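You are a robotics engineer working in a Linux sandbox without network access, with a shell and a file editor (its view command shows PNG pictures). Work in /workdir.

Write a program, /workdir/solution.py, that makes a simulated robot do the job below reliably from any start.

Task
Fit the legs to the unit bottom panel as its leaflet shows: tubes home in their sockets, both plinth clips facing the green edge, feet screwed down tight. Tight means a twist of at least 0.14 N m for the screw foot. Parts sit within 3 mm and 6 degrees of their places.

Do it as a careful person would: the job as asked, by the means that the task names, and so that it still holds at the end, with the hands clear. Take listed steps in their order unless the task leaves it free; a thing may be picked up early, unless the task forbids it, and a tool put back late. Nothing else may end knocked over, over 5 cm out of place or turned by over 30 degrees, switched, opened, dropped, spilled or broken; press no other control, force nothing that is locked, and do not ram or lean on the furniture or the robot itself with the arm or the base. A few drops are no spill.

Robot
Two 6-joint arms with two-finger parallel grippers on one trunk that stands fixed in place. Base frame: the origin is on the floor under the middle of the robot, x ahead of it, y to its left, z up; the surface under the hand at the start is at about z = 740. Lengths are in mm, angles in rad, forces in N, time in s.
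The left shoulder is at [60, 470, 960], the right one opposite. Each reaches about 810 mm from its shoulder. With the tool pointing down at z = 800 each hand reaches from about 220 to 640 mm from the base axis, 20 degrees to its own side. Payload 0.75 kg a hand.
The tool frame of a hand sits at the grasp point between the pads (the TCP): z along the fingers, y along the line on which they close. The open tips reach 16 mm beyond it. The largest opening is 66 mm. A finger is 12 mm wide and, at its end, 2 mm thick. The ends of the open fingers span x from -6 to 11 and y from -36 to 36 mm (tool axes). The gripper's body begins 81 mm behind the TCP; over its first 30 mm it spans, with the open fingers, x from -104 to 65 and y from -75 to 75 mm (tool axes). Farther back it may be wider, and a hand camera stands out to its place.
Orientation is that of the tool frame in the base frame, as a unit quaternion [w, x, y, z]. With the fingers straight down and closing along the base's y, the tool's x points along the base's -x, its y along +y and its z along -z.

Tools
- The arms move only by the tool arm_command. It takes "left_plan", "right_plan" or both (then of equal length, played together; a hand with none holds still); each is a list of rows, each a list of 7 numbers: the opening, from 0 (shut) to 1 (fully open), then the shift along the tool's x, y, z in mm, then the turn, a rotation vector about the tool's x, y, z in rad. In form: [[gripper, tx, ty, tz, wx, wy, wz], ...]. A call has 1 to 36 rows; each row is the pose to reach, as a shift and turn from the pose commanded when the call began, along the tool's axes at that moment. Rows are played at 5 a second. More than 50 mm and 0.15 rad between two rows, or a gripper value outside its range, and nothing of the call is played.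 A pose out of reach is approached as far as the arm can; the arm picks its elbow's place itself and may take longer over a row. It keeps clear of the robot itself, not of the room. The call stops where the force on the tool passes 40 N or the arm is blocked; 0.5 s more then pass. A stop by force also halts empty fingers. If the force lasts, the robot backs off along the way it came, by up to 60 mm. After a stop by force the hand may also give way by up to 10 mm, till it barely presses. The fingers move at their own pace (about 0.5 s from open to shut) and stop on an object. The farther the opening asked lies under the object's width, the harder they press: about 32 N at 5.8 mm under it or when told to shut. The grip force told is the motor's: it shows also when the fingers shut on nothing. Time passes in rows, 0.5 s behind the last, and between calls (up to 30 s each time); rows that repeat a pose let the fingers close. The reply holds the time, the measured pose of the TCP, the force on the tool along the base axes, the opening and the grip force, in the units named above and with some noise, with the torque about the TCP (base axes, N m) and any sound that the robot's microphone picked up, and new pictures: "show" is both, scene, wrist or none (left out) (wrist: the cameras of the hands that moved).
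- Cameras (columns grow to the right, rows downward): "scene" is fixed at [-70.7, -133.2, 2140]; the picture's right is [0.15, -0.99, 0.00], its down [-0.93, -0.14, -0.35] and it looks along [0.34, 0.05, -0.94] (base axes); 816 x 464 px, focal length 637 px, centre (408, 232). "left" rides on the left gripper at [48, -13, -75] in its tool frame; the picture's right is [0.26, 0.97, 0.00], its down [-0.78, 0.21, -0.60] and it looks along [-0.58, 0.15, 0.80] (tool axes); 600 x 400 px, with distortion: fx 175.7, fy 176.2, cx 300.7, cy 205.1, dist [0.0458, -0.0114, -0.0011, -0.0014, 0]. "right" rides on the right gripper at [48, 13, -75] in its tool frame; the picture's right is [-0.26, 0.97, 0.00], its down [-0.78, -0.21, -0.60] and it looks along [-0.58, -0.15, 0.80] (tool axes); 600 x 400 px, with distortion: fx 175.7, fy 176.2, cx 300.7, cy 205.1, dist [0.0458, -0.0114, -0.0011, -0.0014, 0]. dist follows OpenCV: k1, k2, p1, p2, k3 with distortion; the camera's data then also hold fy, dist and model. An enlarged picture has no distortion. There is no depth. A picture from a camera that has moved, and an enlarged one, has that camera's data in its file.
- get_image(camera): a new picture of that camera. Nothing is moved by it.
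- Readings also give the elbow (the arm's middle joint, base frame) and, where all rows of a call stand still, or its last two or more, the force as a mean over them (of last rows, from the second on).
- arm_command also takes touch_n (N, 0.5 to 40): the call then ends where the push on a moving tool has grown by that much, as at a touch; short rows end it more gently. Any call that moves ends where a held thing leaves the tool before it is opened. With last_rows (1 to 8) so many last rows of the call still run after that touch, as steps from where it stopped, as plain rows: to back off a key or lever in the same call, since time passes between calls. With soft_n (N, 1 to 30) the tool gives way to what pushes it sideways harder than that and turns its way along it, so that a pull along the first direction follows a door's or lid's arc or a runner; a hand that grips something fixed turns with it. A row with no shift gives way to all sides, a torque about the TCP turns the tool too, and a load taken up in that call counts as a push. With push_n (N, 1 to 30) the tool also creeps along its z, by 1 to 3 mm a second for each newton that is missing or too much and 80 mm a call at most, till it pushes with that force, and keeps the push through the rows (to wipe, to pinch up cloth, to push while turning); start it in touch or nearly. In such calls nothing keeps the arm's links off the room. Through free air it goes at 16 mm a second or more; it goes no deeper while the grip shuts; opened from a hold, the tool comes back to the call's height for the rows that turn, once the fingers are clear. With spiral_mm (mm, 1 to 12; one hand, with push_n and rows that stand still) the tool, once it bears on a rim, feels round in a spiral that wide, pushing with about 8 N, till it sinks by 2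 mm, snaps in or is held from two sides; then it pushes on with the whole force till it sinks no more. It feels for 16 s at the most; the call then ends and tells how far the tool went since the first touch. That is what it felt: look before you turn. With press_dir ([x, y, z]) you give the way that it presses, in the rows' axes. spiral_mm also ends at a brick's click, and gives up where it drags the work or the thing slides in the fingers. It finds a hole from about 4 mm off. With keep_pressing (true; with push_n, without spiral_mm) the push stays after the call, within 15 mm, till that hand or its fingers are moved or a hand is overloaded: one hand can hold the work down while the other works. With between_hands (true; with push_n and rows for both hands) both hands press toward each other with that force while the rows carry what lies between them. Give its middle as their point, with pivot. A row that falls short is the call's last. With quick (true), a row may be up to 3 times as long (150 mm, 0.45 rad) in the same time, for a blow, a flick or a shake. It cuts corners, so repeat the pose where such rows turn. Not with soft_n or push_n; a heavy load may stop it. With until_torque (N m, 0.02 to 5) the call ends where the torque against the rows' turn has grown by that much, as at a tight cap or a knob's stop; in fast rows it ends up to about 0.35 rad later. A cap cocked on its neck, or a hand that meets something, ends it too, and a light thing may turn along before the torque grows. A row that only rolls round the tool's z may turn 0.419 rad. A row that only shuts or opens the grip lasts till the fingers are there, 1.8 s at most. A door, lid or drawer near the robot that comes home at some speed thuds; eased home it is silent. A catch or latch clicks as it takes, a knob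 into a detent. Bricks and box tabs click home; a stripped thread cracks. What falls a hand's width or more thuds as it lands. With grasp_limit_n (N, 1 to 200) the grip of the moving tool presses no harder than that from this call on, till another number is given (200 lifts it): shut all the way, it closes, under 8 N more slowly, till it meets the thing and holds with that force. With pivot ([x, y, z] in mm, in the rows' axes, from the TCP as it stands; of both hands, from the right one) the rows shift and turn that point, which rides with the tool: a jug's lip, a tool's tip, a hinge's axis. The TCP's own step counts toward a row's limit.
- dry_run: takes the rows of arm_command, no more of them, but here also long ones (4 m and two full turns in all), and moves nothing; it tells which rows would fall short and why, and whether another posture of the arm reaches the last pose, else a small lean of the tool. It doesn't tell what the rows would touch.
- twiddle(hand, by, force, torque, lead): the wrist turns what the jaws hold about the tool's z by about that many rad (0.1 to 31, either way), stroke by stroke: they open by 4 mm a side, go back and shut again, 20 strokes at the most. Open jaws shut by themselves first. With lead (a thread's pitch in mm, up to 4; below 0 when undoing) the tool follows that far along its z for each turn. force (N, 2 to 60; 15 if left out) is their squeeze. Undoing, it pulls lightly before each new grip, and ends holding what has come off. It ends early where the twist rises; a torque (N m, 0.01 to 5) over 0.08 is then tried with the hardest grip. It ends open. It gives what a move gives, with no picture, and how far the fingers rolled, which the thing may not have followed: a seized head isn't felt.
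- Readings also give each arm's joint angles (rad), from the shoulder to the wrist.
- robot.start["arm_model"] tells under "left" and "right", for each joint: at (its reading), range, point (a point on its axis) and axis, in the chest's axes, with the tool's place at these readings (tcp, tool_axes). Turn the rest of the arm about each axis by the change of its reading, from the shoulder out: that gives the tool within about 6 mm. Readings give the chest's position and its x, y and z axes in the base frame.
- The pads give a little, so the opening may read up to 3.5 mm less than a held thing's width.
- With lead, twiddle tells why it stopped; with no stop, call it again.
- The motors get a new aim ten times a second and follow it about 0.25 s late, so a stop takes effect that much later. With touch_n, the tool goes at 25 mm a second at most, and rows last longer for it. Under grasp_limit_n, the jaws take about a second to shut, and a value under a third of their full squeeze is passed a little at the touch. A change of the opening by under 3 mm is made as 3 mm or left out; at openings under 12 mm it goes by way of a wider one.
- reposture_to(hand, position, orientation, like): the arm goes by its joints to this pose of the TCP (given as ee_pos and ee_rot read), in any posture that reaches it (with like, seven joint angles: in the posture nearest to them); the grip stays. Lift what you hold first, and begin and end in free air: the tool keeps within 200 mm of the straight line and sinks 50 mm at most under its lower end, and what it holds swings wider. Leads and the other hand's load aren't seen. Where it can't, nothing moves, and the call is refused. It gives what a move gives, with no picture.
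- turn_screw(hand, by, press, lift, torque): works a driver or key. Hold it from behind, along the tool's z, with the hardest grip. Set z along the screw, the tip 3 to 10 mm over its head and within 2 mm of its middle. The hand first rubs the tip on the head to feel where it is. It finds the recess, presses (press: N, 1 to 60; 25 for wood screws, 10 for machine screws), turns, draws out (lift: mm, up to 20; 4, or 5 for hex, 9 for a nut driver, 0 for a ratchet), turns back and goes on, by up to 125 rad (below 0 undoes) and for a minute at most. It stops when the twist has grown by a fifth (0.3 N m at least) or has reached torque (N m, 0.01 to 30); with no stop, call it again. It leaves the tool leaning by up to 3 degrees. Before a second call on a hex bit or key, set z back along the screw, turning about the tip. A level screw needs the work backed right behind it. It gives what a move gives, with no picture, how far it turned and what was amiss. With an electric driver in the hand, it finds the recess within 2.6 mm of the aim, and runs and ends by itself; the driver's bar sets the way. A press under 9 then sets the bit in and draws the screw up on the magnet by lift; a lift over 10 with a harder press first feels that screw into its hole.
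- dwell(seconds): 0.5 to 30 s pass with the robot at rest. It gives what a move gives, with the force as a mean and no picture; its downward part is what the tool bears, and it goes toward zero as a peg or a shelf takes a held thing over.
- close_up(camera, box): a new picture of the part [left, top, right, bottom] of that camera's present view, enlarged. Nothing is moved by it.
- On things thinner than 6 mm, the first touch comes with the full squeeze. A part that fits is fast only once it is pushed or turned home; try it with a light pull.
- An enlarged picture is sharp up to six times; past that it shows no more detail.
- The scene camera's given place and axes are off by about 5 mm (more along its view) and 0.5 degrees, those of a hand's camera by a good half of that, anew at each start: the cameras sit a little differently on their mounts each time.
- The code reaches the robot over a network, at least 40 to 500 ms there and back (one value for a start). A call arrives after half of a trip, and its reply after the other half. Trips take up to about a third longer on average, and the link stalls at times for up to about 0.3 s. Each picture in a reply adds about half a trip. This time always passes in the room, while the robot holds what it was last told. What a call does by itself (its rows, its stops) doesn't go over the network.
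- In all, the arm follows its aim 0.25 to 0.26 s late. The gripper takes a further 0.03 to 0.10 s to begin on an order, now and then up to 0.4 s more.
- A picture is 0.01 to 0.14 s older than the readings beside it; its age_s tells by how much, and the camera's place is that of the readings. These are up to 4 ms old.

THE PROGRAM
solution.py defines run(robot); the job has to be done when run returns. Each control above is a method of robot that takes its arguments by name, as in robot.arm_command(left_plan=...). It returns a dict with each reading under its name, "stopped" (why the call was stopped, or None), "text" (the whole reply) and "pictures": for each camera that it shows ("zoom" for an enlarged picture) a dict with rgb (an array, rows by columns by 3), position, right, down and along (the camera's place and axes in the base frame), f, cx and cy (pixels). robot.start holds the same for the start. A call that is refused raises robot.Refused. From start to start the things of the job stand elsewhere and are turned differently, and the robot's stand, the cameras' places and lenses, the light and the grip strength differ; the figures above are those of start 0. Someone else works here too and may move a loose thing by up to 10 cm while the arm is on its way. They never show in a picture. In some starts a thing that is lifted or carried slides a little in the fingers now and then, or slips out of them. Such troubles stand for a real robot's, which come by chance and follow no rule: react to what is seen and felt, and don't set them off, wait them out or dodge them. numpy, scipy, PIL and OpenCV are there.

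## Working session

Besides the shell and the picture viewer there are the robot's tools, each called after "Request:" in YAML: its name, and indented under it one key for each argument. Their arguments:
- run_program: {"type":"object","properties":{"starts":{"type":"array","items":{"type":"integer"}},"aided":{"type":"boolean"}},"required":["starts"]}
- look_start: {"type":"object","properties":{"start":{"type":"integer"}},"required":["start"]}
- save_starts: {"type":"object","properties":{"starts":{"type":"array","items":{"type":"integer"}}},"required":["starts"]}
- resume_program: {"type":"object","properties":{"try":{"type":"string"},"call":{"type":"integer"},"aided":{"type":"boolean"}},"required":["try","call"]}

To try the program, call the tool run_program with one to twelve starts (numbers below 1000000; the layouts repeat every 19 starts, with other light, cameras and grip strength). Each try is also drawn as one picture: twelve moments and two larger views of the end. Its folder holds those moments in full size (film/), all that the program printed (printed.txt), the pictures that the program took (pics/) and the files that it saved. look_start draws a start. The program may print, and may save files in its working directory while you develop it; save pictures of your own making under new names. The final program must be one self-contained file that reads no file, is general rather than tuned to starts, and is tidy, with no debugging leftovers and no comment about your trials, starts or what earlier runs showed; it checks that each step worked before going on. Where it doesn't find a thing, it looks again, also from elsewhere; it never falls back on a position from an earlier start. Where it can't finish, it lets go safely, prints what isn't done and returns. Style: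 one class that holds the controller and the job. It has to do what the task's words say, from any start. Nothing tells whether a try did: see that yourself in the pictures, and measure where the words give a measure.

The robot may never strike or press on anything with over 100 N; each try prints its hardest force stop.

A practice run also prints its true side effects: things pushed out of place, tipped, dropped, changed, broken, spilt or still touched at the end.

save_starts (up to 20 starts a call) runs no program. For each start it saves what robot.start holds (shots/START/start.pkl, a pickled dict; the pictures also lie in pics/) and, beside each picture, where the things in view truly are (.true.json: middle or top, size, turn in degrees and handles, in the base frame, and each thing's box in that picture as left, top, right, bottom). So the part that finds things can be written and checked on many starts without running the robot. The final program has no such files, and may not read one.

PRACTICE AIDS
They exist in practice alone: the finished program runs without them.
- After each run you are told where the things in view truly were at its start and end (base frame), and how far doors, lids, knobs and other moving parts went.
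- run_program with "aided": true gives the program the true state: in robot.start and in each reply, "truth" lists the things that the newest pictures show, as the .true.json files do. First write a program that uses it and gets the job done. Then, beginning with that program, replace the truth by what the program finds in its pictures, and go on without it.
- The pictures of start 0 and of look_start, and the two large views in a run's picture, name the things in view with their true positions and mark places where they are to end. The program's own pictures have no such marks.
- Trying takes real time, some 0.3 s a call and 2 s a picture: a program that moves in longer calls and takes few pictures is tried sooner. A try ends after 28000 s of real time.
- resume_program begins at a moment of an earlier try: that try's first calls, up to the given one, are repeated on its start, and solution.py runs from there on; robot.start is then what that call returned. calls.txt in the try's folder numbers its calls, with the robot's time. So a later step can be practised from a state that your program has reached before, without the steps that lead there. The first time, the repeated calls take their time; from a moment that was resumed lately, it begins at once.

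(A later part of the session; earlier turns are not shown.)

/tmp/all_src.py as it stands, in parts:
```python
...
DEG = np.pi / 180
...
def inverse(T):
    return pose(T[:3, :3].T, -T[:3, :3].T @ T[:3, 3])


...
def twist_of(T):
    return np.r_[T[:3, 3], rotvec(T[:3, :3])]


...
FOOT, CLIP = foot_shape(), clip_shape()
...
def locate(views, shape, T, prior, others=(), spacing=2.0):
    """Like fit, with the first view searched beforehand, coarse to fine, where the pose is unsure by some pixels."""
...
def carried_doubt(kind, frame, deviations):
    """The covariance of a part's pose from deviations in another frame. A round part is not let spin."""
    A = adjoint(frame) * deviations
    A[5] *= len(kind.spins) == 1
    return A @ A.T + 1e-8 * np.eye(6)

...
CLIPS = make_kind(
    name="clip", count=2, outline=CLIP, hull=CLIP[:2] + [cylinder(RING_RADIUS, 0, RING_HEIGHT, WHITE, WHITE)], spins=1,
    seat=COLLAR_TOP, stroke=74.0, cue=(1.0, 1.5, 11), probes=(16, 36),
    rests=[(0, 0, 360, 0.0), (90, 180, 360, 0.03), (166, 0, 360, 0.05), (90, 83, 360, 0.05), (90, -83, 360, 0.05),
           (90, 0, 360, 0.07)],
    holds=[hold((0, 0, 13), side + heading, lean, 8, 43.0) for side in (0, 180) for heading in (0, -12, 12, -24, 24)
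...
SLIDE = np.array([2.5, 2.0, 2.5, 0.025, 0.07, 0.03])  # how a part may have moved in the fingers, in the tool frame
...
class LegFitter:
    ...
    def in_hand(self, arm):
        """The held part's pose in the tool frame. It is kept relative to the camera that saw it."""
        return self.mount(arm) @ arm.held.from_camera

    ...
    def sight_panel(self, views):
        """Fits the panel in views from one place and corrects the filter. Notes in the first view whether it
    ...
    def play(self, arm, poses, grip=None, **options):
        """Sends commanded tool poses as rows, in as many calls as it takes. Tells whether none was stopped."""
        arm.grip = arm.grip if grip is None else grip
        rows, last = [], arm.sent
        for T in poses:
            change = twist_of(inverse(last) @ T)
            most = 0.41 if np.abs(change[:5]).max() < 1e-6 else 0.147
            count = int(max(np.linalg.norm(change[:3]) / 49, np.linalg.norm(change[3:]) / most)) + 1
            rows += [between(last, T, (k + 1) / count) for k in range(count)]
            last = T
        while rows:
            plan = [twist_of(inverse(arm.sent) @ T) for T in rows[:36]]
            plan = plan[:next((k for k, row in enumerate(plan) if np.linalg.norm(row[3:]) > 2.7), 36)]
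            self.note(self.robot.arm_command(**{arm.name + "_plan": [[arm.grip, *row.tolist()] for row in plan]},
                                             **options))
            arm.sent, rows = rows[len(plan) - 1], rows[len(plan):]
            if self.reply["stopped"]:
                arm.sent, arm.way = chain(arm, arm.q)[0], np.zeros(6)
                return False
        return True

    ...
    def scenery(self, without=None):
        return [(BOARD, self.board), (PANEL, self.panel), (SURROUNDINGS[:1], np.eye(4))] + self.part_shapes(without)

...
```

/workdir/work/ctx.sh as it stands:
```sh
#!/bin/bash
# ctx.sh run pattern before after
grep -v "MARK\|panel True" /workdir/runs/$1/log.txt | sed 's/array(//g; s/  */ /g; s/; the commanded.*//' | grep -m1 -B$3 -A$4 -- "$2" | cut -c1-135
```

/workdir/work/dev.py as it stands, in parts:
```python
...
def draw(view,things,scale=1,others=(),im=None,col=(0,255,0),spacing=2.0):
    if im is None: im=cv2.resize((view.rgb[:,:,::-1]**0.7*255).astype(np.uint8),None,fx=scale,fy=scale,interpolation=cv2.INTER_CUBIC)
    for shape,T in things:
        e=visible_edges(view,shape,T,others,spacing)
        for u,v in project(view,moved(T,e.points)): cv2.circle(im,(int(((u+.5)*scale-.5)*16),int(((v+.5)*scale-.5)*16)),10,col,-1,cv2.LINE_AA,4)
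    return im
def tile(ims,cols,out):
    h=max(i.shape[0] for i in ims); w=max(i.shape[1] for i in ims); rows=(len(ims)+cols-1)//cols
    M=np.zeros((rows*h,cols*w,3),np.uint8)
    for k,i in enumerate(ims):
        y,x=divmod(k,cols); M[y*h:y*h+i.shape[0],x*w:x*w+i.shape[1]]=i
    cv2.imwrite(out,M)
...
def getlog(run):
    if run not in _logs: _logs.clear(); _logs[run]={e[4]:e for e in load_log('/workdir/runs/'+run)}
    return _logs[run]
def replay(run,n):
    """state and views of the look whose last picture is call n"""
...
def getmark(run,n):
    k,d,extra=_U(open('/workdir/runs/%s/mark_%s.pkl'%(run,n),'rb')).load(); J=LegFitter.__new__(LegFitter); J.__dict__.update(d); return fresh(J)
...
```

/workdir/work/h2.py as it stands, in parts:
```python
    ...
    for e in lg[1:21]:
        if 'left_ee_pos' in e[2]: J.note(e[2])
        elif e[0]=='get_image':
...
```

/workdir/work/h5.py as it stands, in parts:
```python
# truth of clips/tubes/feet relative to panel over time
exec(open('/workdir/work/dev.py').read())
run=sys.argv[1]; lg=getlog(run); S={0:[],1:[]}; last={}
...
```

View /workdir/work/a.png

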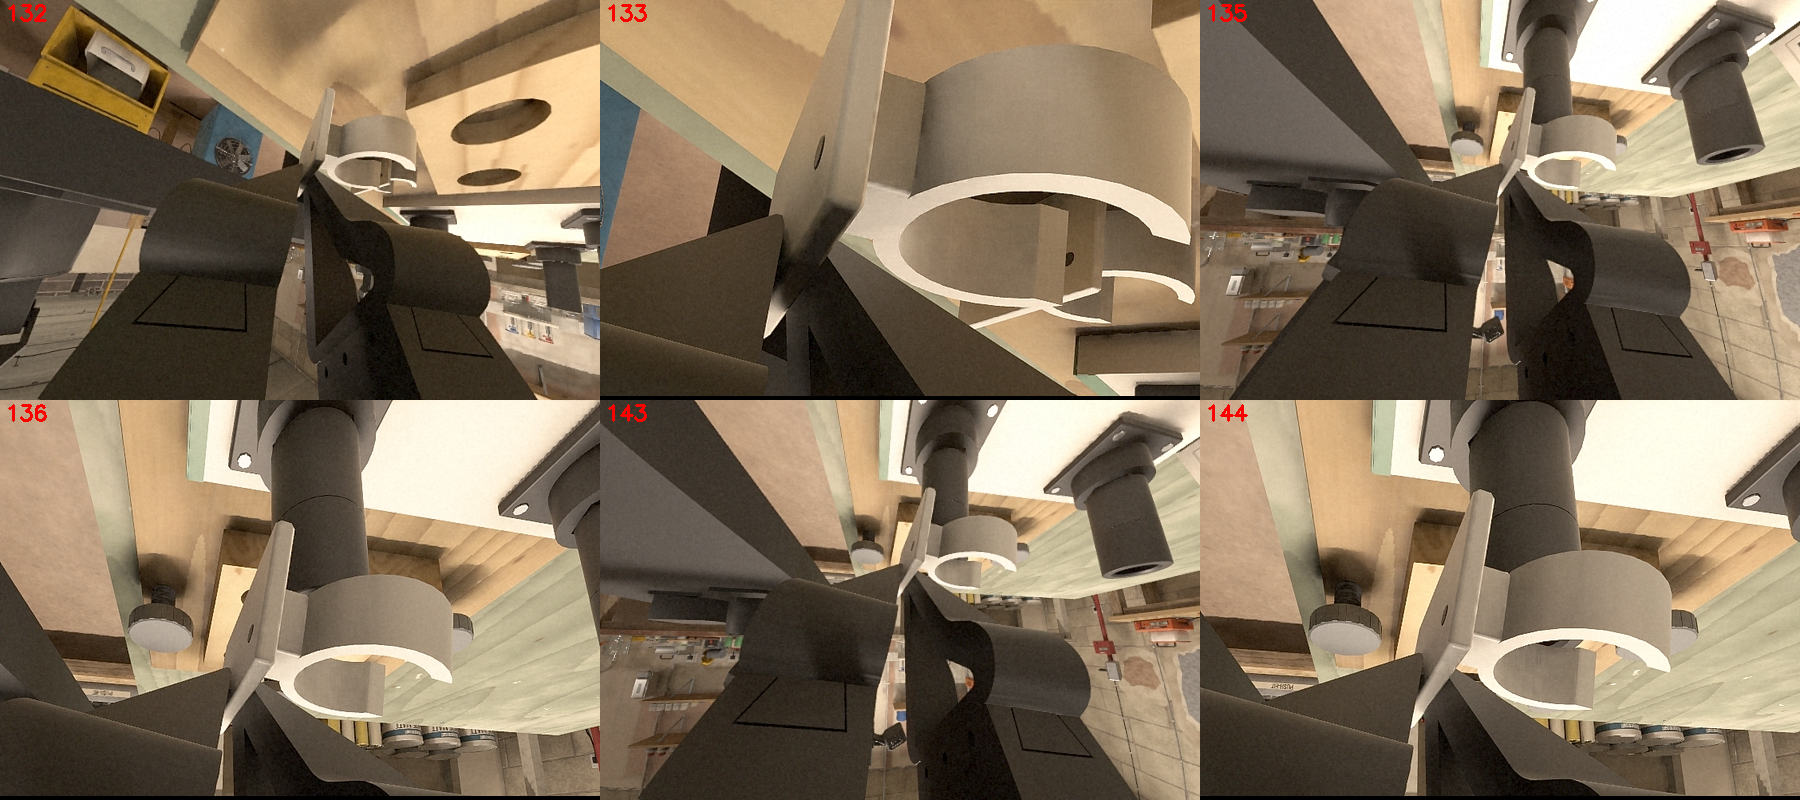

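```bash
cd /workdir && work/ctx.sh 023_start0 "put_on #133" 8 0; python3 - <<'E'
exec(open('/workdir/work/dev.py').read())
lg=getlog('023_start4')
for n in range(283,294):
    e=lg[n]; r=e[2]
    if e[0]=='arm_command':
        k=list(e[1])[0]; p=np.array(e[1][k]); print(n,k,len(p),p[-1],'q',np.round(np.array(r['left_joint angles'])/DEG),r['left_ee_pos'],r['time_s'],r['text'].split('\n')[0][:150])
print(getmark('023_start4','end').arms[0].limits.T/DEG)
J,arm,v=replay('023_start0',133); J.sight_panel(v); T=v[0].T@arm.held.from_camera; prior=carried_doubt(CLIPS,inverse(J.in_hand(arm)),SLIDE); ims=[]
for p in (1,9):
    f=locate(v,CLIP,T,p*prior,J.scenery(arm.held.part),1.5); print(f.share,f.seen,twist_of(inverse(T)@f.T)); ims.append(draw(v[1],[(CLIP,f.T)],1))
ims.append(draw(v[1],[(CLIP,T)],1))
J,arm,v=replay('023_start14',118); J.sight_panel(v); T=v[0].T@arm.held.from_camera; prior=carried_doubt(CLIPS,inverse(J.in_hand(arm)),SLIDE)
for p in (1,9):
    f=locate(v,CLIP,T,p*prior,J.scenery(arm.held.part),1.5); print(f.share,f.seen,twist_of(inverse(T)@f.T)); ims.append(draw(v[1],[(CLIP,f.T)],1))
ims.append(draw(v[1],[(CLIP,T)],1))
tile([cv2.resize(i,None,fx=600/max(i.shape),fy=600/max(i.shape)) for i in ims],3,'work/a.png')
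E
```

```text
 #127 panel False 0.93 0.95/281 [ 0.1 -0.6 -0.5 -0.5 -0.4 0. ]
 refit clip 0.83 0.90/444 [-0.2 0.6 -0.2 -0.1 -0.2 -0. ] err[-1.9 -2.9 -0.8] tilt 0/0 yawerr 0.5
 other clip 0.90 0.91/132 [-0.1 -0.3 -0.1 0.1 0.3 0.8] err[-1.6 -3.3 -1.1] tilt 0/0 yawerr 1.7
 opening 31.6 32.0 0.0
 settle [-1.2 0. 0.3 0.4] -> 0 [-1.2 0. 0.3 0.4]
 opening 0 2.7 31.6
 #133 panel False 0.90 0.91/132 [-0.1 -0.3 -0.1 0.1 0.3 0.8]
 hold 0.60/194 [-1.2 1.9 5.8 -0.4 8.4 2.7] err[-20.6 -18. 6. ] tilt 8/1 yawerr 2.9
 put_on #133
283 right_plan 5 [  1.    -7.7   -4.06 -99.24   0.01  -0.01   0.01] q [-11. -18.   0. 122.  -0.  76.  -4.] [311.7, 518.5, 994.0] 461.3 time_s: 461.3
286 right_plan 19 [   1.    450.33 -167.07 -361.65    0.4     0.65    1.22] q [-11. -18.   0. 122.  -0.  76.  -4.] [311.6, 518.7, 994.0] 466.8 time_s: 466.8
287 left_plan 28 [   1.     54.99 -361.4     8.54    0.02    0.     -1.59] q [ 53.   8.   0.  96.  -2.  76. 152.] [298.9, 157.7, 977.9] 473.1 time_s: 473.1
290 left_plan 24 [ 1.   13.03  0.37 87.65 -0.02  0.01  1.89] q [ 54.  14.   0. 100.  -1.  64.  43.] [304.5, 138.4, 915.5] 479.2 time_s: 479.2
291 left_plan 16 [ 1.   -8.39 -3.32  9.98 -0.02 -0.04 -2.23] q [ 58.  17.   0.  96.  -1.  63. 171.] [295.5, 105.0, 916.4] 483.1 time_s: 483.1
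292 left_plan 1 [  1.   -22.75 -25.45  16.31  -0.03  -0.08  -0.11] q [ 57.  17.   0.  96.  -1.  64. 172.] [296.7, 106.8, 918.6] 484.2 time_s: 484.2
293 left_plan 1 [0.71 0.   0.   0.   0.   0.   0.  ] q [ 57.  17.   0.  96.  -1.  64. 172.] [296.5, 106.7, 918.5] 485.4 time_s: 485.4
[[-175. -104.    2. -175. -105. -175.]
 [ 175.   70.  178.  175.  126.  175.]]
0.43897443923986873 223.2476227310581 [ 5.53  4.52  4.    0.08  0.01 -0.  ]
0.5965092402464065 194.80000000000004 [-1.24  1.9   5.75 -0.01  0.15  0.05]
0.5580292337434797 209.24890324251018 [-4.6   1.91  2.2  -0.04  0.06  0.02]
0.5873329551689522 209.80024518125987 [-5.06  3.27  4.4  -0.09  0.08  0.01]
```

View /workdir/work/a.png

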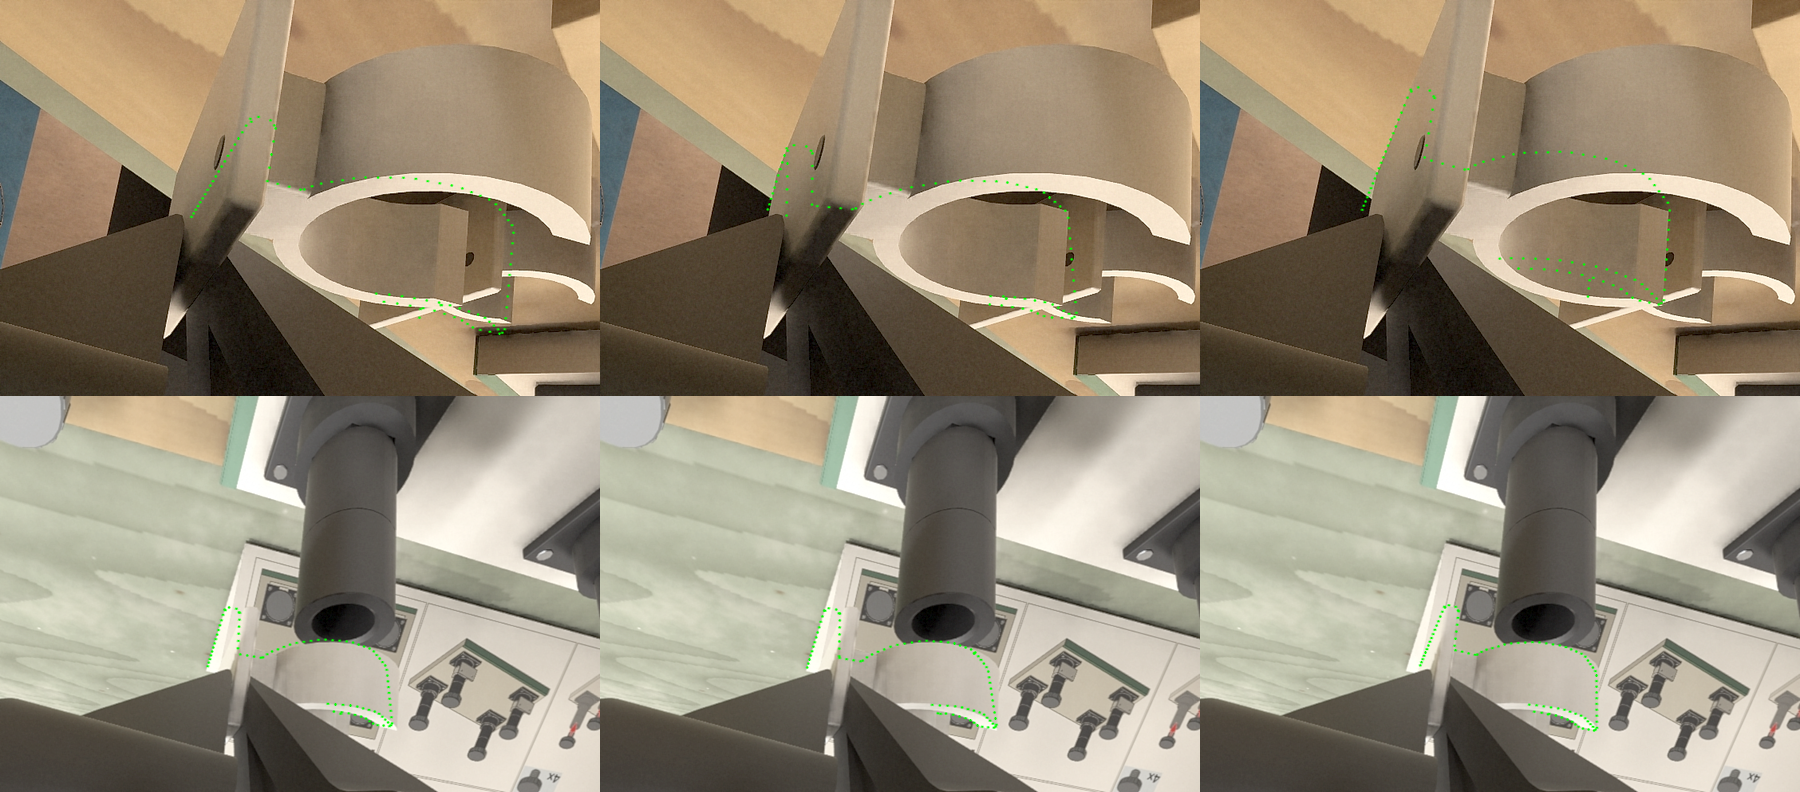

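```bash
cd /workdir; wc -l src/*.py; cat work/build.sh; cat src/45_plan.py
```

```text
  101 src/10_geometry.py
  163 src/20_shapes.py
  166 src/30_vision.py
  155 src/35_search.py
   66 src/40_arm.py
  167 src/45_plan.py
  245 src/50_control.py
   75 src/55_travel.py
   82 src/60_route.py
  196 src/65_find.py
  228 src/70_handle.py
   77 src/75_screw.py
  146 src/80_job.py
 1867 total
#!/bin/bash
cd /workdir; cat src/[0-8]*.py work/devtail.py "$@" > solution.py; python3 -m py_compile solution.py


# ---------------------------------------------------------------- room for the hand, and ways to hold a part

def bulk(shape, T=np.eye(4)):
    """The solids of a shape at a pose, as boxes and cylinders to keep clear of."""
    blocks = []
    for s in shape:
        low, high = np.r_[s.outline.min(0), s.z0], np.r_[s.outline.max(0), s.z1]
        blocks.append(Record(T=T @ shift(*(low + high) / 2), half=(high - low) / 2, radius=s.radius or 0.0))
    return blocks


def distances(block, points):
    """How far points are from a block; below 0 inside it."""
    d = np.abs((points - block.T[:3, 3]) @ block.T[:3, :3]) - block.half
    return outside(outside(d[..., 0] + block.radius, d[..., 1] + block.radius) - block.radius, d[..., 2])


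def outside(a, b):
    return np.hypot(np.maximum(a, 0), np.maximum(b, 0)) + np.minimum(np.maximum(a, b), 0)


def spaced(a, b, spacing):
    return np.linspace(a, b, int(np.ceil(np.max(np.abs(np.subtract(b, a))) / spacing)) + 1)


def loft(sections, spacing):
    """Points on the skin of a body that is given by its sections (z, x0, x1, y0, y1)."""
    levels = [sections[0]] + [s for a, b in zip(sections, sections[1:]) for s in spaced(a, b, spacing)[1:]]
    return np.array([[x, y, z] for k, (z, x0, x1, y0, y1) in enumerate(levels)
                     for x in spaced(x0, x1, spacing) for y in spaced(y0, y1, spacing)
                     if k == 0 or x in (x0, x1) or y in (y0, y1)])


def patch_of(points, needs, side=0):
    """Points that need so much room; those of a finger move to their side with the opening."""
    middle = (points.min(0) + points.max(0)) / 2
    return Record(points=points, needs=needs, side=side, middle=middle,
                  size=(np.linalg.norm(points - middle, axis=1) + needs).max())


def hand_skin(spacing, growth):
    """The fingers, rail, camera, bracket and wrist. The room needed grows with the distance from the tips."""
    finger = loft([(16, -6, 6, 0, 3), (0, -10, 10, 0, 8), (-34, -19, 19, 0, 20), (-54, -30, 30, 0, 27)], spacing / 2)
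    body = [(-81, -111, -30, 30, 75), (-62, -100, 35, 65, 36), (-95, -140, -104, -50, 35), (-135, -230, -40, 40, 40)]
    return ([patch_of(finger * [1, side, 1], 1.5 + growth * (16 - finger[:, 2]), side) for side in (-1, 1)]
            + [patch_of(loft([(z, x0, x1, -y, y) for z in (z0, z1)], spacing), 9.0) for z0, z1, x0, x1, y in body])


HAND = hand_skin(24.0, 0.07)


def room_left(skin, poses, blocks, opening=66.0):
    """For each pose and block, by how much the skin keeps clearer of it than it needs to (30 mm at most)."""
    room = np.full((len(poses), len(blocks)), 30.0)
    for patch in skin:
        origins = poses[:, :3, 3] + poses[:, :3, 1] * np.reshape(opening, (-1, 1)) * patch.side / 2
        middles = poses[:, :3, :3] @ patch.middle + origins
        for k, block in enumerate(blocks):
            near = np.flatnonzero(distances(block, middles) < patch.size + room[:, k])
            if len(near):
                points = patch.points @ poses[near, :3, :3].transpose(0, 2, 1) + origins[near, None]
                room[near, k] = np.minimum(room[near, k], (distances(block, points) - patch.needs).min(1))
    return room


def strain(arm, poses):
    """A cost for how awkward each tool pose is for the arm; infinite where it is out of the question."""
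    q, reach = angles_for(arm, poses)
    spare = np.minimum(q - arm.limits[:, 0], arm.limits[:, 1] - q).min(-1)
    lean = np.arccos(np.clip(-poses[..., 2, 2], -1, 1))
    possible = (reach > 15) & (spare > 6 * DEG) & (q[..., 4] > 16 * DEG) & (np.abs(q[..., 3]) < 125 * DEG)
    cost = (4 * np.exp(-np.maximum(reach - 15, 0) / 20) + 4 * np.exp((16 * DEG - q[..., 4]) / (10 * DEG))
            + 3 * np.exp(-np.maximum(spare, 0) / (10 * DEG)) + 3 * (lean / (45 * DEG)) ** 2
            + 0.15 * (q[..., 3] ** 2 + q[..., 5] ** 2))
    return np.where(possible & (lean < 62 * DEG), cost, np.inf)


def pose_costs(arm, poses, opening, blocks, rise, squeeze=2.5):
    """The costs of tool poses with level jaws that are come to from so far straight above."""
    every, opening = poses.reshape(-1, 4, 4), np.broadcast_to(opening, poses.shape[:-2]).ravel()
    cost = np.full(len(every), np.inf)
    down = np.flatnonzero((every[:, 2, 2] < -0.45) & (np.abs(every[:, 2, 1]) < 0.3))
    cost[down] = np.maximum(strain(arm, every[down]), strain(arm, shift(z=rise) @ every[down]))
    left = np.flatnonzero(np.isfinite(cost))
    if len(left):
        room = room_left(HAND, every[left], blocks, opening[left])
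        cost[left] += np.where(room.min(1) > -squeeze, (4 * np.exp(-room / 5) + 8 * np.maximum(-room, 0)).sum(1), np.inf)
    return cost.reshape(poses.shape[:-2])


def hold(at, heading, lean, depth, width, risk=0.0):
    """A grasp (the tool's pose in the part's frame) with the pads' middle so far short of a point."""
    return Record(T=shift(*at) @ pose(attitude(heading * DEG, lean * DEG)) @ shift(z=-depth), lean=lean * DEG,
                  width=width, risk=risk)


def resting(corners, tilt, azimuth, period, rarity):
    """A way to lie, tipped toward an azimuth: the pose on z = 0 with the middle over the origin, the turns about
    the upright that look different, and how much better than usual such a match has to be."""
    R = rot([0, tilt * DEG, 0]) @ rot(-UP * azimuth * DEG)
    middle = R @ (corners.min(0) + corners.max(0)) / 2
    return Record(T=pose(R, [-middle[0], -middle[1], -(corners @ R[2]).min()]), rarity=rarity,
                  yaws=np.arange(0, period, 15) * DEG)


def make_kind(hull, spins, rests, holds, **facts):
    """A kind of part. It looks alike at so many spins about its axis and may lie in the given rests, of which
    the first ones are preferred for putting it down. Holds that would touch it elsewhere are left out."""
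    grasps, skin = np.array([h.T for h in holds]), hand_skin(6.0, 0.0)
    room = [room_left(skin, grasps, bulk(hull), [h.width + play for h in holds]).min(1) for play in (5, LEAST_PLAY)]
    holds = [h for h, free in zip(holds, np.min(room, 0) > 0) if free]
    corners = np.array([[*xy, z] for s in hull for xy in s.outline[::len(s.outline) // 8 or 1]
                        for z in spaced(s.z0, s.z1, 30)])
    return Record(hull=hull, corners=corners, middle=(corners.min(0) + corners.max(0)) / 2, holds=holds,
                  grasps=np.array([h.T for h in holds]), openings=np.array([h.width + LEAST_PLAY for h in holds]),
                  spins=np.array([upright([0, 0, 0], k * 2 * np.pi / spins) for k in range(spins)]),
                  rests=[resting(corners, *rest) for rest in rests], **facts)


FULL_OPENING = 66.0
LEAST_PLAY = 10.0  # by how much the jaws open wider than a part, in tight places
LEANS = [0, *(k * a for a in (10, 20, 30, 40, 50, 60, 75, 90, 105, 120, 130, 140) for k in (1, -1))]

# A part is fitted by a stroke down to a seat over the panel's face. It is searched for by a cue (see
# search_images) at the heights of its probes.
TUBES = make_kind(
    name="tube", count=4, outline=ROUND_TUBE, hull=[cylinder(TUBE_RADIUS, 0, TUBE_LENGTH, BLACK, BLACK)], spins=24,
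    seat=SOCKET_FLOOR, stroke=22.0, cue=(-1.0, 0.0, 45), probes=(20, 60),
    rests=[(0, 0, 1, 0.0), (90, 0, 180, 0.06)],
    holds=[hold((0, 0, z), 0, lean, 6, 34.0) for lean in LEANS for z in ((74, 48) if abs(lean) < 70 else (48, 28, 12))])
CLIPS = make_kind(
    name="clip", count=2, outline=CLIP, hull=CLIP[:2] + [cylinder(RING_RADIUS, 0, RING_HEIGHT, WHITE, WHITE)], spins=1,
    seat=COLLAR_TOP, stroke=74.0, cue=(1.0, 1.5, 11), probes=(16, 36),
    rests=[(0, 0, 360, 0.0), (90, 180, 360, 0.03), (166, 0, 360, 0.05), (90, 83, 360, 0.05), (90, -83, 360, 0.05),
           (90, 0, 360, 0.07)],
    holds=[hold((0, 0, 13), side + heading, lean, 8, 43.0) for side in (0, 180) for heading in (0, -12, 12, -24, 24)
           for lean in LEANS[:13]]
    + [hold((0, 0, 7), side, lean, 8, 43.0) for side in (0, 180) for lean in LEANS[13:] + [165, -165]]
    + [hold((PLATE_MIDDLE, 0, 16), side * 180, (1 - 2 * side) * lean, 8, 51.2, 3.0) for side in (0, 1)
       for lean in (45, 90, 135)]
    + [hold((PLATE_MIDDLE, -20 * side * np.clip(1.5 * np.sin(lean * DEG), -1, 1),
             16 + 12 * np.clip(1.5 * np.cos(lean * DEG), -1, 1)), side * 90, lean, 10, 3.6, 1.0)
       for side in (1, -1) for lean in LEANS])
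FEET = make_kind(
    name="foot", count=4, outline=FOOT, hull=[cylinder(10, 0, STEM_LENGTH, BLACK, BLACK), FOOT[1]], spins=24,
    seat=THREAD_START, stroke=14.0, cue=(0.0, 4.0, 55), probes=(20, 42),
    rests=[(0, 0, 1, 0.0), (84, 0, 360, 0.07), (180, 0, 1, 0.05), (61, 0, 360, 0.05)],
    holds=[hold((0, 0, z), 0, lean, 8, 52.0) for lean in LEANS for z in ((39, 42) if abs(lean) < 70 else (37,))]
    + [hold((0, 0, 11), 0, k * lean, 6, 20.0) for lean in (120, 127, 134, 141, 150) for k in (1, -1)])
KINDS = (TUBES, FEET, CLIPS)

# Places of a hand for looking about: x, y (toward its own side) and z from the panel's middle, heading and lean.
OUTLOOKS = [(-70, 230, 200, 0, 0), (70, 300, 220, 0, 5), (0, 300, 240, -90, 0), (20, 100, 185, -45, 15)]
MORE_OUTLOOKS = [(-110, 60, 220, -90, 0), (-90, 400, 240, 0, 0), (60, 440, 240, -90, 0), (110, 170, 200, -20, 15)]
LOOK_DISTANCE = 85.0  # behind a grasp
SAFE_HEIGHT = 865.0  # over any loose part
CERTAIN_MATCH, SURE_MATCH, FAIR_MATCH = 0.68, 0.54, 0.42  # scores of a search
PRESENT, ABSENT = 0.54, 0.38  # shares of a part's edges that a picture bears out
SLIDE = np.array([2.5, 2.0, 2.5, 0.025, 0.07, 0.03])  # how a part may have moved in the fingers, in the tool frame
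MOVE_COST = 14.0  # of putting a part down and taking it anew
TURNING_GRIP, SLOW_TURN = 47.0, 70 * DEG
RISING_TWIST, TIGHT_TWIST = 0.25, 0.4  # N m
ATTEMPTS = 10  # at each step
```

```bash
cd /workdir; cat src/00*.py src/40_arm.py src/50_control.py src/55_travel.py
```

```text
# ---------------------------------------------------------------- an arm's kinematics

MOVING_JOINTS = [0, 1, 3, 4, 5, 6]
DROOP = np.array([0, 0.002, 0.0024, 0.02, 0.01, 0])  # rad for each N m of the arm's weight
FRICTION = np.array([0.0055, 0.013, 0.0095, 0.004, 0.005, 0.006])  # half of each joint's dead band, rad
JOINT_SETS = (np.arange(1, 64)[:, None] >> np.arange(6)) & 1


def make_arm(start, name):
    """An arm's lengths and limits. Its angles are counted as the right arm counts them."""
    model = start["arm_model"][name]
    points = np.array(model["point"])[MOVING_JOINTS]
    sign = np.where([1, 0, 0, 1, 0, 1], np.sign(model["axis"][0][2]), 1.0)
    at = np.array(model["at"])[MOVING_JOINTS] * sign
    upper = points[2] - points[1]
    arm = Record(name=name, sign=sign, shoulder=points[1] + start["chest position"],
                 upper=np.linalg.norm(upper), bend=np.arctan2(upper @ flat(at[0]), upper[2]) - at[1],
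                 fore=np.linalg.norm(points[4] - points[2]), hand=np.linalg.norm(model["tcp"] - points[4]),
                 limits=np.sort(np.array(model["range"])[MOVING_JOINTS] * sign[:, None], 1), q=at)
    arm.mount = inverse(chain(arm, at)[0]) @ make_view(start["pictures"][name]).told
    return arm


def chain(arm, q):
    """The tool's pose at these angles, and a point on each joint's axis with that axis."""
    R1 = rot(UP * q[0])
    elbow = arm.shoulder + arm.upper * R1 @ [np.sin(q[1] + arm.bend), 0, np.cos(q[1] + arm.bend)]
    R4 = R1 @ rot([0, q[1] + q[2], 0]) @ rot(UP * q[3])
    wrist = elbow + arm.fore * R4[:, 2]
    R6 = R4 @ rot([0, q[4], 0]) @ rot(UP * q[5])
    return (pose(R6, wrist + arm.hand * R6[:, 2]), np.array([arm.shoulder, arm.shoulder, elbow, wrist, wrist, wrist]),
            np.array([UP, R1[:, 1], R1[:, 1], R4[:, 2], R4[:, 1], R6[:, 2]]))


def jacobian(arm, q, point):
    _, points, axes = chain(arm, q)
    return np.vstack([np.cross(axes, point - points).T, axes.T])


def angles_for(arm, T):
    """Joint angles for one or many tool poses, and the reach that is left over (mm)."""
    R = T[..., :3, :3]
    w = T[..., :3, 3] - arm.hand * R[..., 2] - arm.shoulder
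    q1, span = np.arctan2(w[..., 1], w[..., 0]), np.linalg.norm(w, axis=-1)
    d = np.clip(span, 20, arm.upper + arm.fore - 0.01)
    rise = np.arctan2(np.hypot(w[..., 0], w[..., 1]), w[..., 2])
    upper = rise - np.arccos((arm.upper ** 2 + d ** 2 - arm.fore ** 2) / (2 * arm.upper * d))
    fore = rise + np.arccos((arm.fore ** 2 + d ** 2 - arm.upper ** 2) / (2 * arm.fore * d))
    c, s, cf, sf = np.cos(q1), np.sin(q1), np.cos(fore), np.sin(fore)
    rows = np.stack([np.stack([c * cf, s * cf, -sf], -1), np.stack([-s, c, 0 * c], -1),
                     np.stack([c * sf, s * sf, cf], -1)], -2)
    W = rows @ R
    q = [q1, upper - arm.bend, fore - upper + arm.bend, np.arctan2(W[..., 1, 2], W[..., 0, 2]),
         np.arccos(np.clip(W[..., 2, 2], -1, 1)), np.arctan2(W[..., 2, 1], -W[..., 2, 0])]
    return np.stack(q, -1), arm.upper + arm.fore - span


def weight_torques(arm, q):
    """Roughly what the arm's own weight asks of each joint, in N m."""
    T, points, axes = chain(arm, q)
    masses = [(1.2, (points[1] + points[2]) / 2, 2), (1.2, (points[2] + points[4]) / 2, 3),
              (0.9, (points[4] + T[:3, 3]) / 2, 5)]
    return sum(kg * (np.cross(at - points, -0.0098 * UP) * axes).sum(1) * (np.arange(6) < carried)
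               for kg, at, carried in masses)


class Trouble(Exception):
    """A step did not work out."""


class LegFitter:
    """Drives both arms and fits the legs.

    The motors' readings are a few degrees off, so a Kalman filter learns each arm's joint offsets and
    camera mount from every sight of the panel. All poses are true poses in the frame so found.
    """

    OFFSETS, MOUNT, SAG, LOCAL = slice(0, 6), slice(6, 12), slice(12, 18), slice(18, 24)
    SCENE, PANEL, RISE = slice(48, 54), slice(54, 57), 57
    LOCAL_ERROR = np.array([0.6] * 3 + [0.003] * 3)

    def __init__(self, robot):
        self.robot = robot
        self.arms = [make_arm(robot.start, name) for name in ("left", "right")]
        for k, arm in enumerate(self.arms):
            arm.states = slice(24 * k, 24 * k + 24)
            arm.held, arm.grip, arm.lag, arm.way, arm.friction = None, 1.0, np.zeros(6), np.zeros(6), FRICTION
            arm.side = 1 - 2 * k
            arm.sent = chain(arm, arm.q)[0]
        own = np.r_[0.015, 0.012, 0.012, 0.03, 0.03, 0.03, [2.5] * 3, [0.005] * 3,
                    1e-5, 0.001, 0.002, 0.003, 0.003, 1e-5, self.LOCAL_ERROR]
        self.state = np.zeros(58)
        self.doubt = np.diag(np.r_[own, own, 5, 5, 10, [0.01] * 3, 22, 22, 0.17, 3] ** 2)
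        self.panel, self.board, self.leaflet, self.parts = None, None, None, []
        self.lost, self.phantoms = [], []
        self.note(robot.start)

    # ------------------------------------------------------------ where the hands truly are

    def note(self, reply):
        """Takes in the readings of a reply."""
        self.reply = reply
        for arm in self.arms:
            q = np.array(reply[arm.name + "_joint angles"])[MOVING_JOINTS] * arm.sign
            before, now = chain(arm, arm.q)[0], chain(arm, q)[0]
            J = jacobian(arm, q, now[:3, 3])[:3]
            arm.q = q + J.T @ np.linalg.solve(J @ J.T + 5e4 * np.eye(3), reply[arm.name + "_ee_pos"] - now[:3, 3])
            arm.opening, arm.force = reply[arm.name + "_opening"], np.array(reply[arm.name + "_force"])
            arm.torque = np.array(reply[arm.name + "_wrist_torque"])
            distance, angle = apart(before, now)
            kept = np.exp(-distance / 150 - angle / 0.8)
            k = np.arange(58)[arm.states][self.LOCAL]
            self.state[k] *= kept
            self.doubt[k] *= kept
            self.doubt[:, k] *= kept
            self.doubt[k, k] += (1 - kept ** 2) * self.LOCAL_ERROR ** 2

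    def tool(self, arm, q=None):
        q, own = arm.q if q is None else q, self.state[arm.states]
        true_angles = q + own[self.OFFSETS] + own[self.SAG] * weight_torques(arm, q)
        return shift(z=self.state[self.RISE]) @ chain(arm, true_angles)[0] @ step(own[self.LOCAL])

    def mount(self, arm):
        return arm.mount @ step(self.state[arm.states][self.MOUNT])

    def motor_angles(self, arm, T):
        """The readings at which the tool truly has the pose T."""
        own = self.state[arm.states]
        q, _ = angles_for(arm, shift(z=-self.state[self.RISE]) @ T @ inverse(step(own[self.LOCAL])))
        return q - own[self.OFFSETS] - own[self.SAG] * weight_torques(arm, q)

    def in_hand(self, arm):
        """The held part's pose in the tool frame. It is kept relative to the camera that saw it."""
        return self.mount(arm) @ arm.held.from_camera

    # ------------------------------------------------------------ pictures

    def view_of(self, picture, arm=None):
        view = make_view(picture)
        view.arm, view.sighted, view.amiss = arm, False, False
        if arm is not None:
            view.q, view.opening = arm.q, arm.opening
        return self.placed(view)

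    def placed(self, view):
        """Gives a view the camera pose that is now believed."""
        if view.arm is None:
            view.T = shift(z=self.state[self.RISE]) @ view.told @ step(self.state[self.SCENE])
        else:
            tool = self.tool(view.arm, view.q)
            view.T = tool @ self.mount(view.arm)
            view.screens = [(FINGERS[k], tool @ shift(y=k * view.opening / 2)) for k in (-1, 1)]
        return view

    def picture(self, arm=None):
        """A new view from an arm's camera, or from the scene camera."""
        name = arm.name if arm else "scene"
        return self.view_of(self.robot.get_image(camera=name)["pictures"][name], arm)

    def close_up(self, view, points):
        """An enlarged view of these points, or None where they are out of the picture."""
        pixels = project(view, np.asarray(points))
        low, high = np.maximum(pixels.min(0) - 4, 0), np.minimum(pixels.max(0) + 4, view.size)
        if (high - low).min() < 8:
            return None
        box = [int(v) for v in (*low, *high)]
        reply = self.robot.close_up(camera=view.arm.name if view.arm else "scene", box=box)
        return self.view_of(reply["pictures"]["zoom"], view.arm)

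    def panel_influence(self, view):
        """How each state shifts the panel, as a twist in its own frame, in this view."""
        H = np.zeros((6, 58))
        H[2, self.RISE] = 1
        if view.arm is None:
            H[:, self.SCENE] = adjoint(view.T)
        else:
            J = jacobian(view.arm, view.q, np.zeros(3))
            H[:, view.arm.states] = np.hstack([J, adjoint(view.T), J * weight_torques(view.arm, view.q),
                                               adjoint(self.tool(view.arm, view.q))])
        H = -adjoint(inverse(self.panel)) @ H
        H[[0, 1, 5], self.PANEL] = np.eye(3)
        return H

    def sight_panel(self, views):
        """Fits the panel in views from one place and corrects the filter. Notes in the first view whether it
        was sighted, or is amiss though its place is in sight."""
        eye = moved(inverse(self.panel), views[0].T[:3, 3])
        if eye[2] < 0.4 * (np.hypot(*eye[:2]) - 130):
            return
        H = self.panel_influence(views[0])
        spread = H @ self.doubt @ H.T + np.diag([0.1] * 3 + [3e-4] * 3) ** 2
        best = locate(views, PLAIN_PANEL if self.board is None else PANEL, self.panel, spread, self.part_shapes(), 2.7)
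        views[0].sighted, views[0].amiss = best.share >= 0.7 and best.seen >= 70, best.share < 0.7 and best.seen >= 70
        if not views[0].sighted:
            return
        change = self.doubt @ H.T @ np.linalg.solve(spread, twist_of(inverse(self.panel) @ best.T))
        gain = best.information @ np.linalg.inv(np.eye(6) + spread @ best.information)
        self.doubt -= self.doubt @ H.T @ gain @ H @ self.doubt
        self.doubt = (self.doubt + self.doubt.T) / 2
        self.state += change
        self.panel = self.panel @ upright([*change[self.PANEL][:2], 0], change[self.PANEL][2])
        for view in views:
            self.placed(view)

    def doubt_panel(self, mm, angle):
        """Allows for the panel having been pushed."""
        self.doubt[self.PANEL, self.PANEL] += np.diag([mm, mm, angle]) ** 2

    # ------------------------------------------------------------ moving

    def play(self, arm, poses, grip=None, **options):
        """Sends commanded tool poses as rows, in as many calls as it takes. Tells whether none was stopped."""
        arm.grip = arm.grip if grip is None else grip
        rows, last = [], arm.sent
        for T in poses:
            change = twist_of(inverse(last) @ T)
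            most = 0.41 if np.abs(change[:5]).max() < 1e-6 else 0.147
            count = int(max(np.linalg.norm(change[:3]) / 49, np.linalg.norm(change[3:]) / most)) + 1
            rows += [between(last, T, (k + 1) / count) for k in range(count)]
            last = T
        while rows:
            plan = [twist_of(inverse(arm.sent) @ T) for T in rows[:36]]
            plan = plan[:next((k for k, row in enumerate(plan) if np.linalg.norm(row[3:]) > 2.7), 36)]
            self.note(self.robot.arm_command(**{arm.name + "_plan": [[arm.grip, *row.tolist()] for row in plan]},
                                             **options))
            arm.sent, rows = rows[len(plan) - 1], rows[len(plan):]
            if self.reply["stopped"]:
                arm.sent, arm.way = chain(arm, arm.q)[0], np.zeros(6)
                return False
        return True

    def trailing(self, arm, q):
        """How far each joint rests from its command, through weight and friction."""
        return arm.lag + DROOP * weight_torques(arm, q) - arm.way * arm.friction

    def learn_trailing(self, arm, gain):
        """Corrects the model of droop and friction by where the arm came to rest in free air."""
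        surprise = gain * (arm.q - angles_for(arm, arm.sent)[0] - self.trailing(arm, arm.q))
        friction = np.clip(arm.friction - 0.3 * surprise * arm.way, 0.6 * FRICTION, 1.4 * FRICTION)
        arm.lag = arm.lag + surprise + arm.way * (friction - arm.friction)
        arm.friction = friction

    def follow(self, arm, angles, grip=None, **options):
        """Takes the motors through a list of angles, a row for each, allowing for friction."""
        poses, before = [], arm.q
        for q in angles:
            arm.way = np.clip(arm.way + (q - before) / 0.001, -1, 1)
            poses.append(chain(arm, q - self.trailing(arm, q))[0])
            before = q
        return self.play(arm, poses, grip, **options)

    def line(self, arm, T, speed=200.0, grip=None, free=True, **options):
        """Takes the tool along a straight line to a true pose, easing off at the end."""
        start = self.tool(arm)
        distance, angle = apart(start, T)
        count = int(max(distance * 5 / speed, angle / 0.12)) + 1
        shares = [*(np.arange(1, count) / count), 1 - 0.25 / count, 1]
        done = self.follow(arm, [self.motor_angles(arm, between(start, T, s)) for s in shares], grip, **options)
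        if done and free:
            self.learn_trailing(arm, 0.4)
        return done

    def nudge(self, arm, T, point, height_weight=0.4):
        """One small step toward a pose, by those joints alone that help more than their friction harms."""
        now = self.tool(arm)
        at = moved(now, point)
        weights = np.array([1, 1, height_weight, 45, 45, 35])
        miss = np.r_[moved(T, point) - at, rotvec(T[:3, :3] @ now[:3, :3].T)] * weights
        J = jacobian(arm, arm.q, at) * weights[:, None]
        used = J * JOINT_SETS[:, None]
        changes = np.linalg.solve(used.transpose(0, 2, 1) @ used + 25 * np.eye(6), (miss @ used)[..., None])[..., 0]
        slack = JOINT_SETS * (0.12 * np.abs(np.sign(changes) - arm.way) * arm.friction + 2e-4)
        best = (((changes @ J.T - miss) ** 2).sum(1) + slack ** 2 @ (J ** 2).sum(0)).argmin()
        self.learn_trailing(arm, 1.0)
        arm.way = np.where(JOINT_SETS[best], np.sign(changes[best]), arm.way)
        q = arm.q + changes[best]
        return self.play(arm, [chain(arm, q - self.trailing(arm, q))[0]])

    def settle(self, arm, T, level=0.5, height=2.0, point=(0, 0, 0), tries=6):
        """Brings a point of the tool to within so many mm of where it is at the pose T."""
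        for attempt in range(tries + 1):
            now = self.tool(arm)
            miss = moved(T, point) - moved(now, point)
            if np.hypot(*miss[:2]) < level and abs(miss[2]) < height and apart(now, T)[1] < 0.02:
                return True
            if attempt == tries or not self.nudge(arm, T, point):
                return False

    def run_up(self, arm, T, point, tries=4):
        """Comes down to a pose with every joint moving one way, so that friction acts alike each time, and does
        so again till a point of the tool lands where it should. Tells whether it came near enough."""
        for attempt in range(tries):
            q, top = self.motor_angles(arm, T), self.motor_angles(arm, shift(z=12) @ T)
            top = q - np.where(q > top, 1, -1) * np.maximum(np.abs(q - top), 0.008)
            if not self.follow(arm, [(arm.q + top) / 2] + [top + (q - top) * s for s in (0, 0, 0.3, 0.6, 0.85, 1, 1)]):
                raise Trouble("stopped over a socket: " + self.reply["stopped"])
            self.learn_trailing(arm, 1.0 if attempt == 0 else 0.7)
            miss = moved(self.tool(arm), point) - moved(T, point)
            if np.hypot(*miss[:2]) < 0.45 + 0.15 * attempt and abs(miss[2]) < 2:
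                break
        return np.hypot(*miss[:2]) < 2.5

    def take_posture(self, arm, T):
        """Goes to a pose by the joints, which also makes the commanded pose known again."""
        q = self.motor_angles(arm, T)
        goal = chain(arm, q)[0]
        x, y, z, w = Rotation.from_matrix(goal[:3, :3]).as_quat()
        self.note(self.robot.reposture_to(hand=arm.name, position=goal[:3, 3].tolist(), orientation=[w, x, y, z],
                                          like=np.insert(q * arm.sign, 2, 0).tolist()))
        arm.sent, arm.way = goal, np.zeros(6)

    def set_opening(self, arm, opening):
        if abs(opening / FULL_OPENING - arm.grip) > 0.01:
            self.play(arm, [arm.sent], opening / FULL_OPENING)

    def raised(self, arm, T, height, inward=0.0):
        """A pose so much higher and nearer to the shoulder, and nearer still where the arm needs that."""
        toward = unit((arm.shoulder - moved(T, [0, 0, -arm.hand])) * [1, 1, 0])
        poses = np.array([shift(*(UP * height + toward * d)) @ T for d in inward + np.arange(0, 240, 3)])
        q, reach = angles_for(arm, poses)
        return poses[((reach > 12) & (q[:, 4] < arm.limits[4, 1] - 0.08)).argmax()]

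    def skin_of(self, arm):
        """The hand's skin with what it holds."""
        return HAND + ([patch_of(moved(self.in_hand(arm), arm.held.part.kind.corners), 5.0)] if arm.held else [])

    def way_over(self, arm, T, ceiling, inward):
        """Motor angles along the legs of a way: up till all is over a ceiling, across, and down to T."""
        points = np.vstack([patch.points for patch in self.skin_of(arm)])

        def lack(pose_):
            return max(0.0, ceiling - moved(pose_, points)[:, 2].min())
        up, down = ([q] + [self.motor_angles(arm, self.raised(arm, end, h)) for h in spaced(0, lack(end), 30)[1:]]
                    for q, end in ((arm.q, self.tool(arm)), (self.motor_angles(arm, T), T)))
        A, B, across = self.tool(arm, up[-1]), self.tool(arm, down[-1]), [up[-1]]
        for share in np.arange(1, 6) / 6:
            q = up[-1] + (down[-1] - up[-1]) * share
            on = self.tool(arm, q)
            if ceiling < SAFE_HEIGHT:
                on[:3, 3] = between(A, B, share)[:3, 3]
            q[:3] = self.motor_angles(arm, self.raised(arm, on, lack(on), inward * np.sin(np.pi * share)))[:3]
            across.append(q)
        return [np.array(leg) for leg in (up, across + [down[-1]], down[::-1]) if len(leg) > 1]

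    def paced(self, arm, leg, pace):
        """The rows for a leg of a way, gentle at both ends; at a pace of 1 the arm goes as fast as it may."""
        poses = [chain(arm, q)[0] for q in leg]
        along = np.cumsum([0] + [np.max(np.divide(apart(A, B), (44, 0.135))) / pace + 1e-6 for A, B in zip(poses, poses[1:])])
        k = np.arange(int(along[-1] + 2.6))
        shares = np.cumsum(np.minimum(1, 0.4 * np.minimum(k + 1, len(k) - k)))
        return np.transpose([np.interp(shares / shares[-1] * along[-1], along, joint) for joint in leg.T])

    def travel(self, arm, T, pace=1.0):
        """Takes the hand to a pose by the lowest way that is clear. A long way leads over all that may stand about."""
        skin, blocks, now = self.skin_of(arm), self.obstacles(), self.tool(arm)
        ways = [(SAFE_HEIGHT + h, inward, 8) for h, inward in ((0, 0), (25, 0), (55, 0), (55, 70), (95, 70), (120, 160))]
        if gap(now[:3, 3], T[:3, 3]) < 130 and apart(now, T)[1] < 0.6:
            ways = [(ceiling, 0, 0) for ceiling in (0, 790, 815, 840)] + ways
        options = []
        for ceiling, inward, margin in ways:
            legs = self.way_over(arm, T, ceiling, inward)
            poses = np.array([self.tool(arm, q) for q in [arm.q] + [q for leg in legs for q in self.paced(arm, leg, 0.4)]])
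            room = room_left(skin, poses, blocks, arm.opening)
            options.append(((np.minimum(room[[0, -1]].min(0), margin) - room.min(0)).max(), legs))
            if options[-1][0] < 1:
                break
        lack, legs = min(options, key=lambda option: option[0])
        if lack > 14:
            raise Trouble("no clear way")
        if not self.follow(arm, [q for leg in legs for q in self.paced(arm, leg, pace)] + [legs[-1][-1]]):
            raise Trouble("stopped on the way: " + self.reply["stopped"])
        self.learn_trailing(arm, 0.4)

    def rise(self, arm, height, speed=100.0):
        if not self.line(arm, self.raised(arm, self.tool(arm), height), speed):
            raise Trouble("stopped on the way up: " + self.reply["stopped"])

    def home(self, arm):
        return pose(attitude(0, 0), [280, 500 * arm.side, 1020])

    def make_way_for(self, arm):
        """Parks the other arm, or both."""
        for other in self.arms:
            if other is not arm and apart(self.tool(other), self.home(other))[0] > 80:
                self.travel(other, self.home(other))cat: 'src/00*.py': No such file or directory
```

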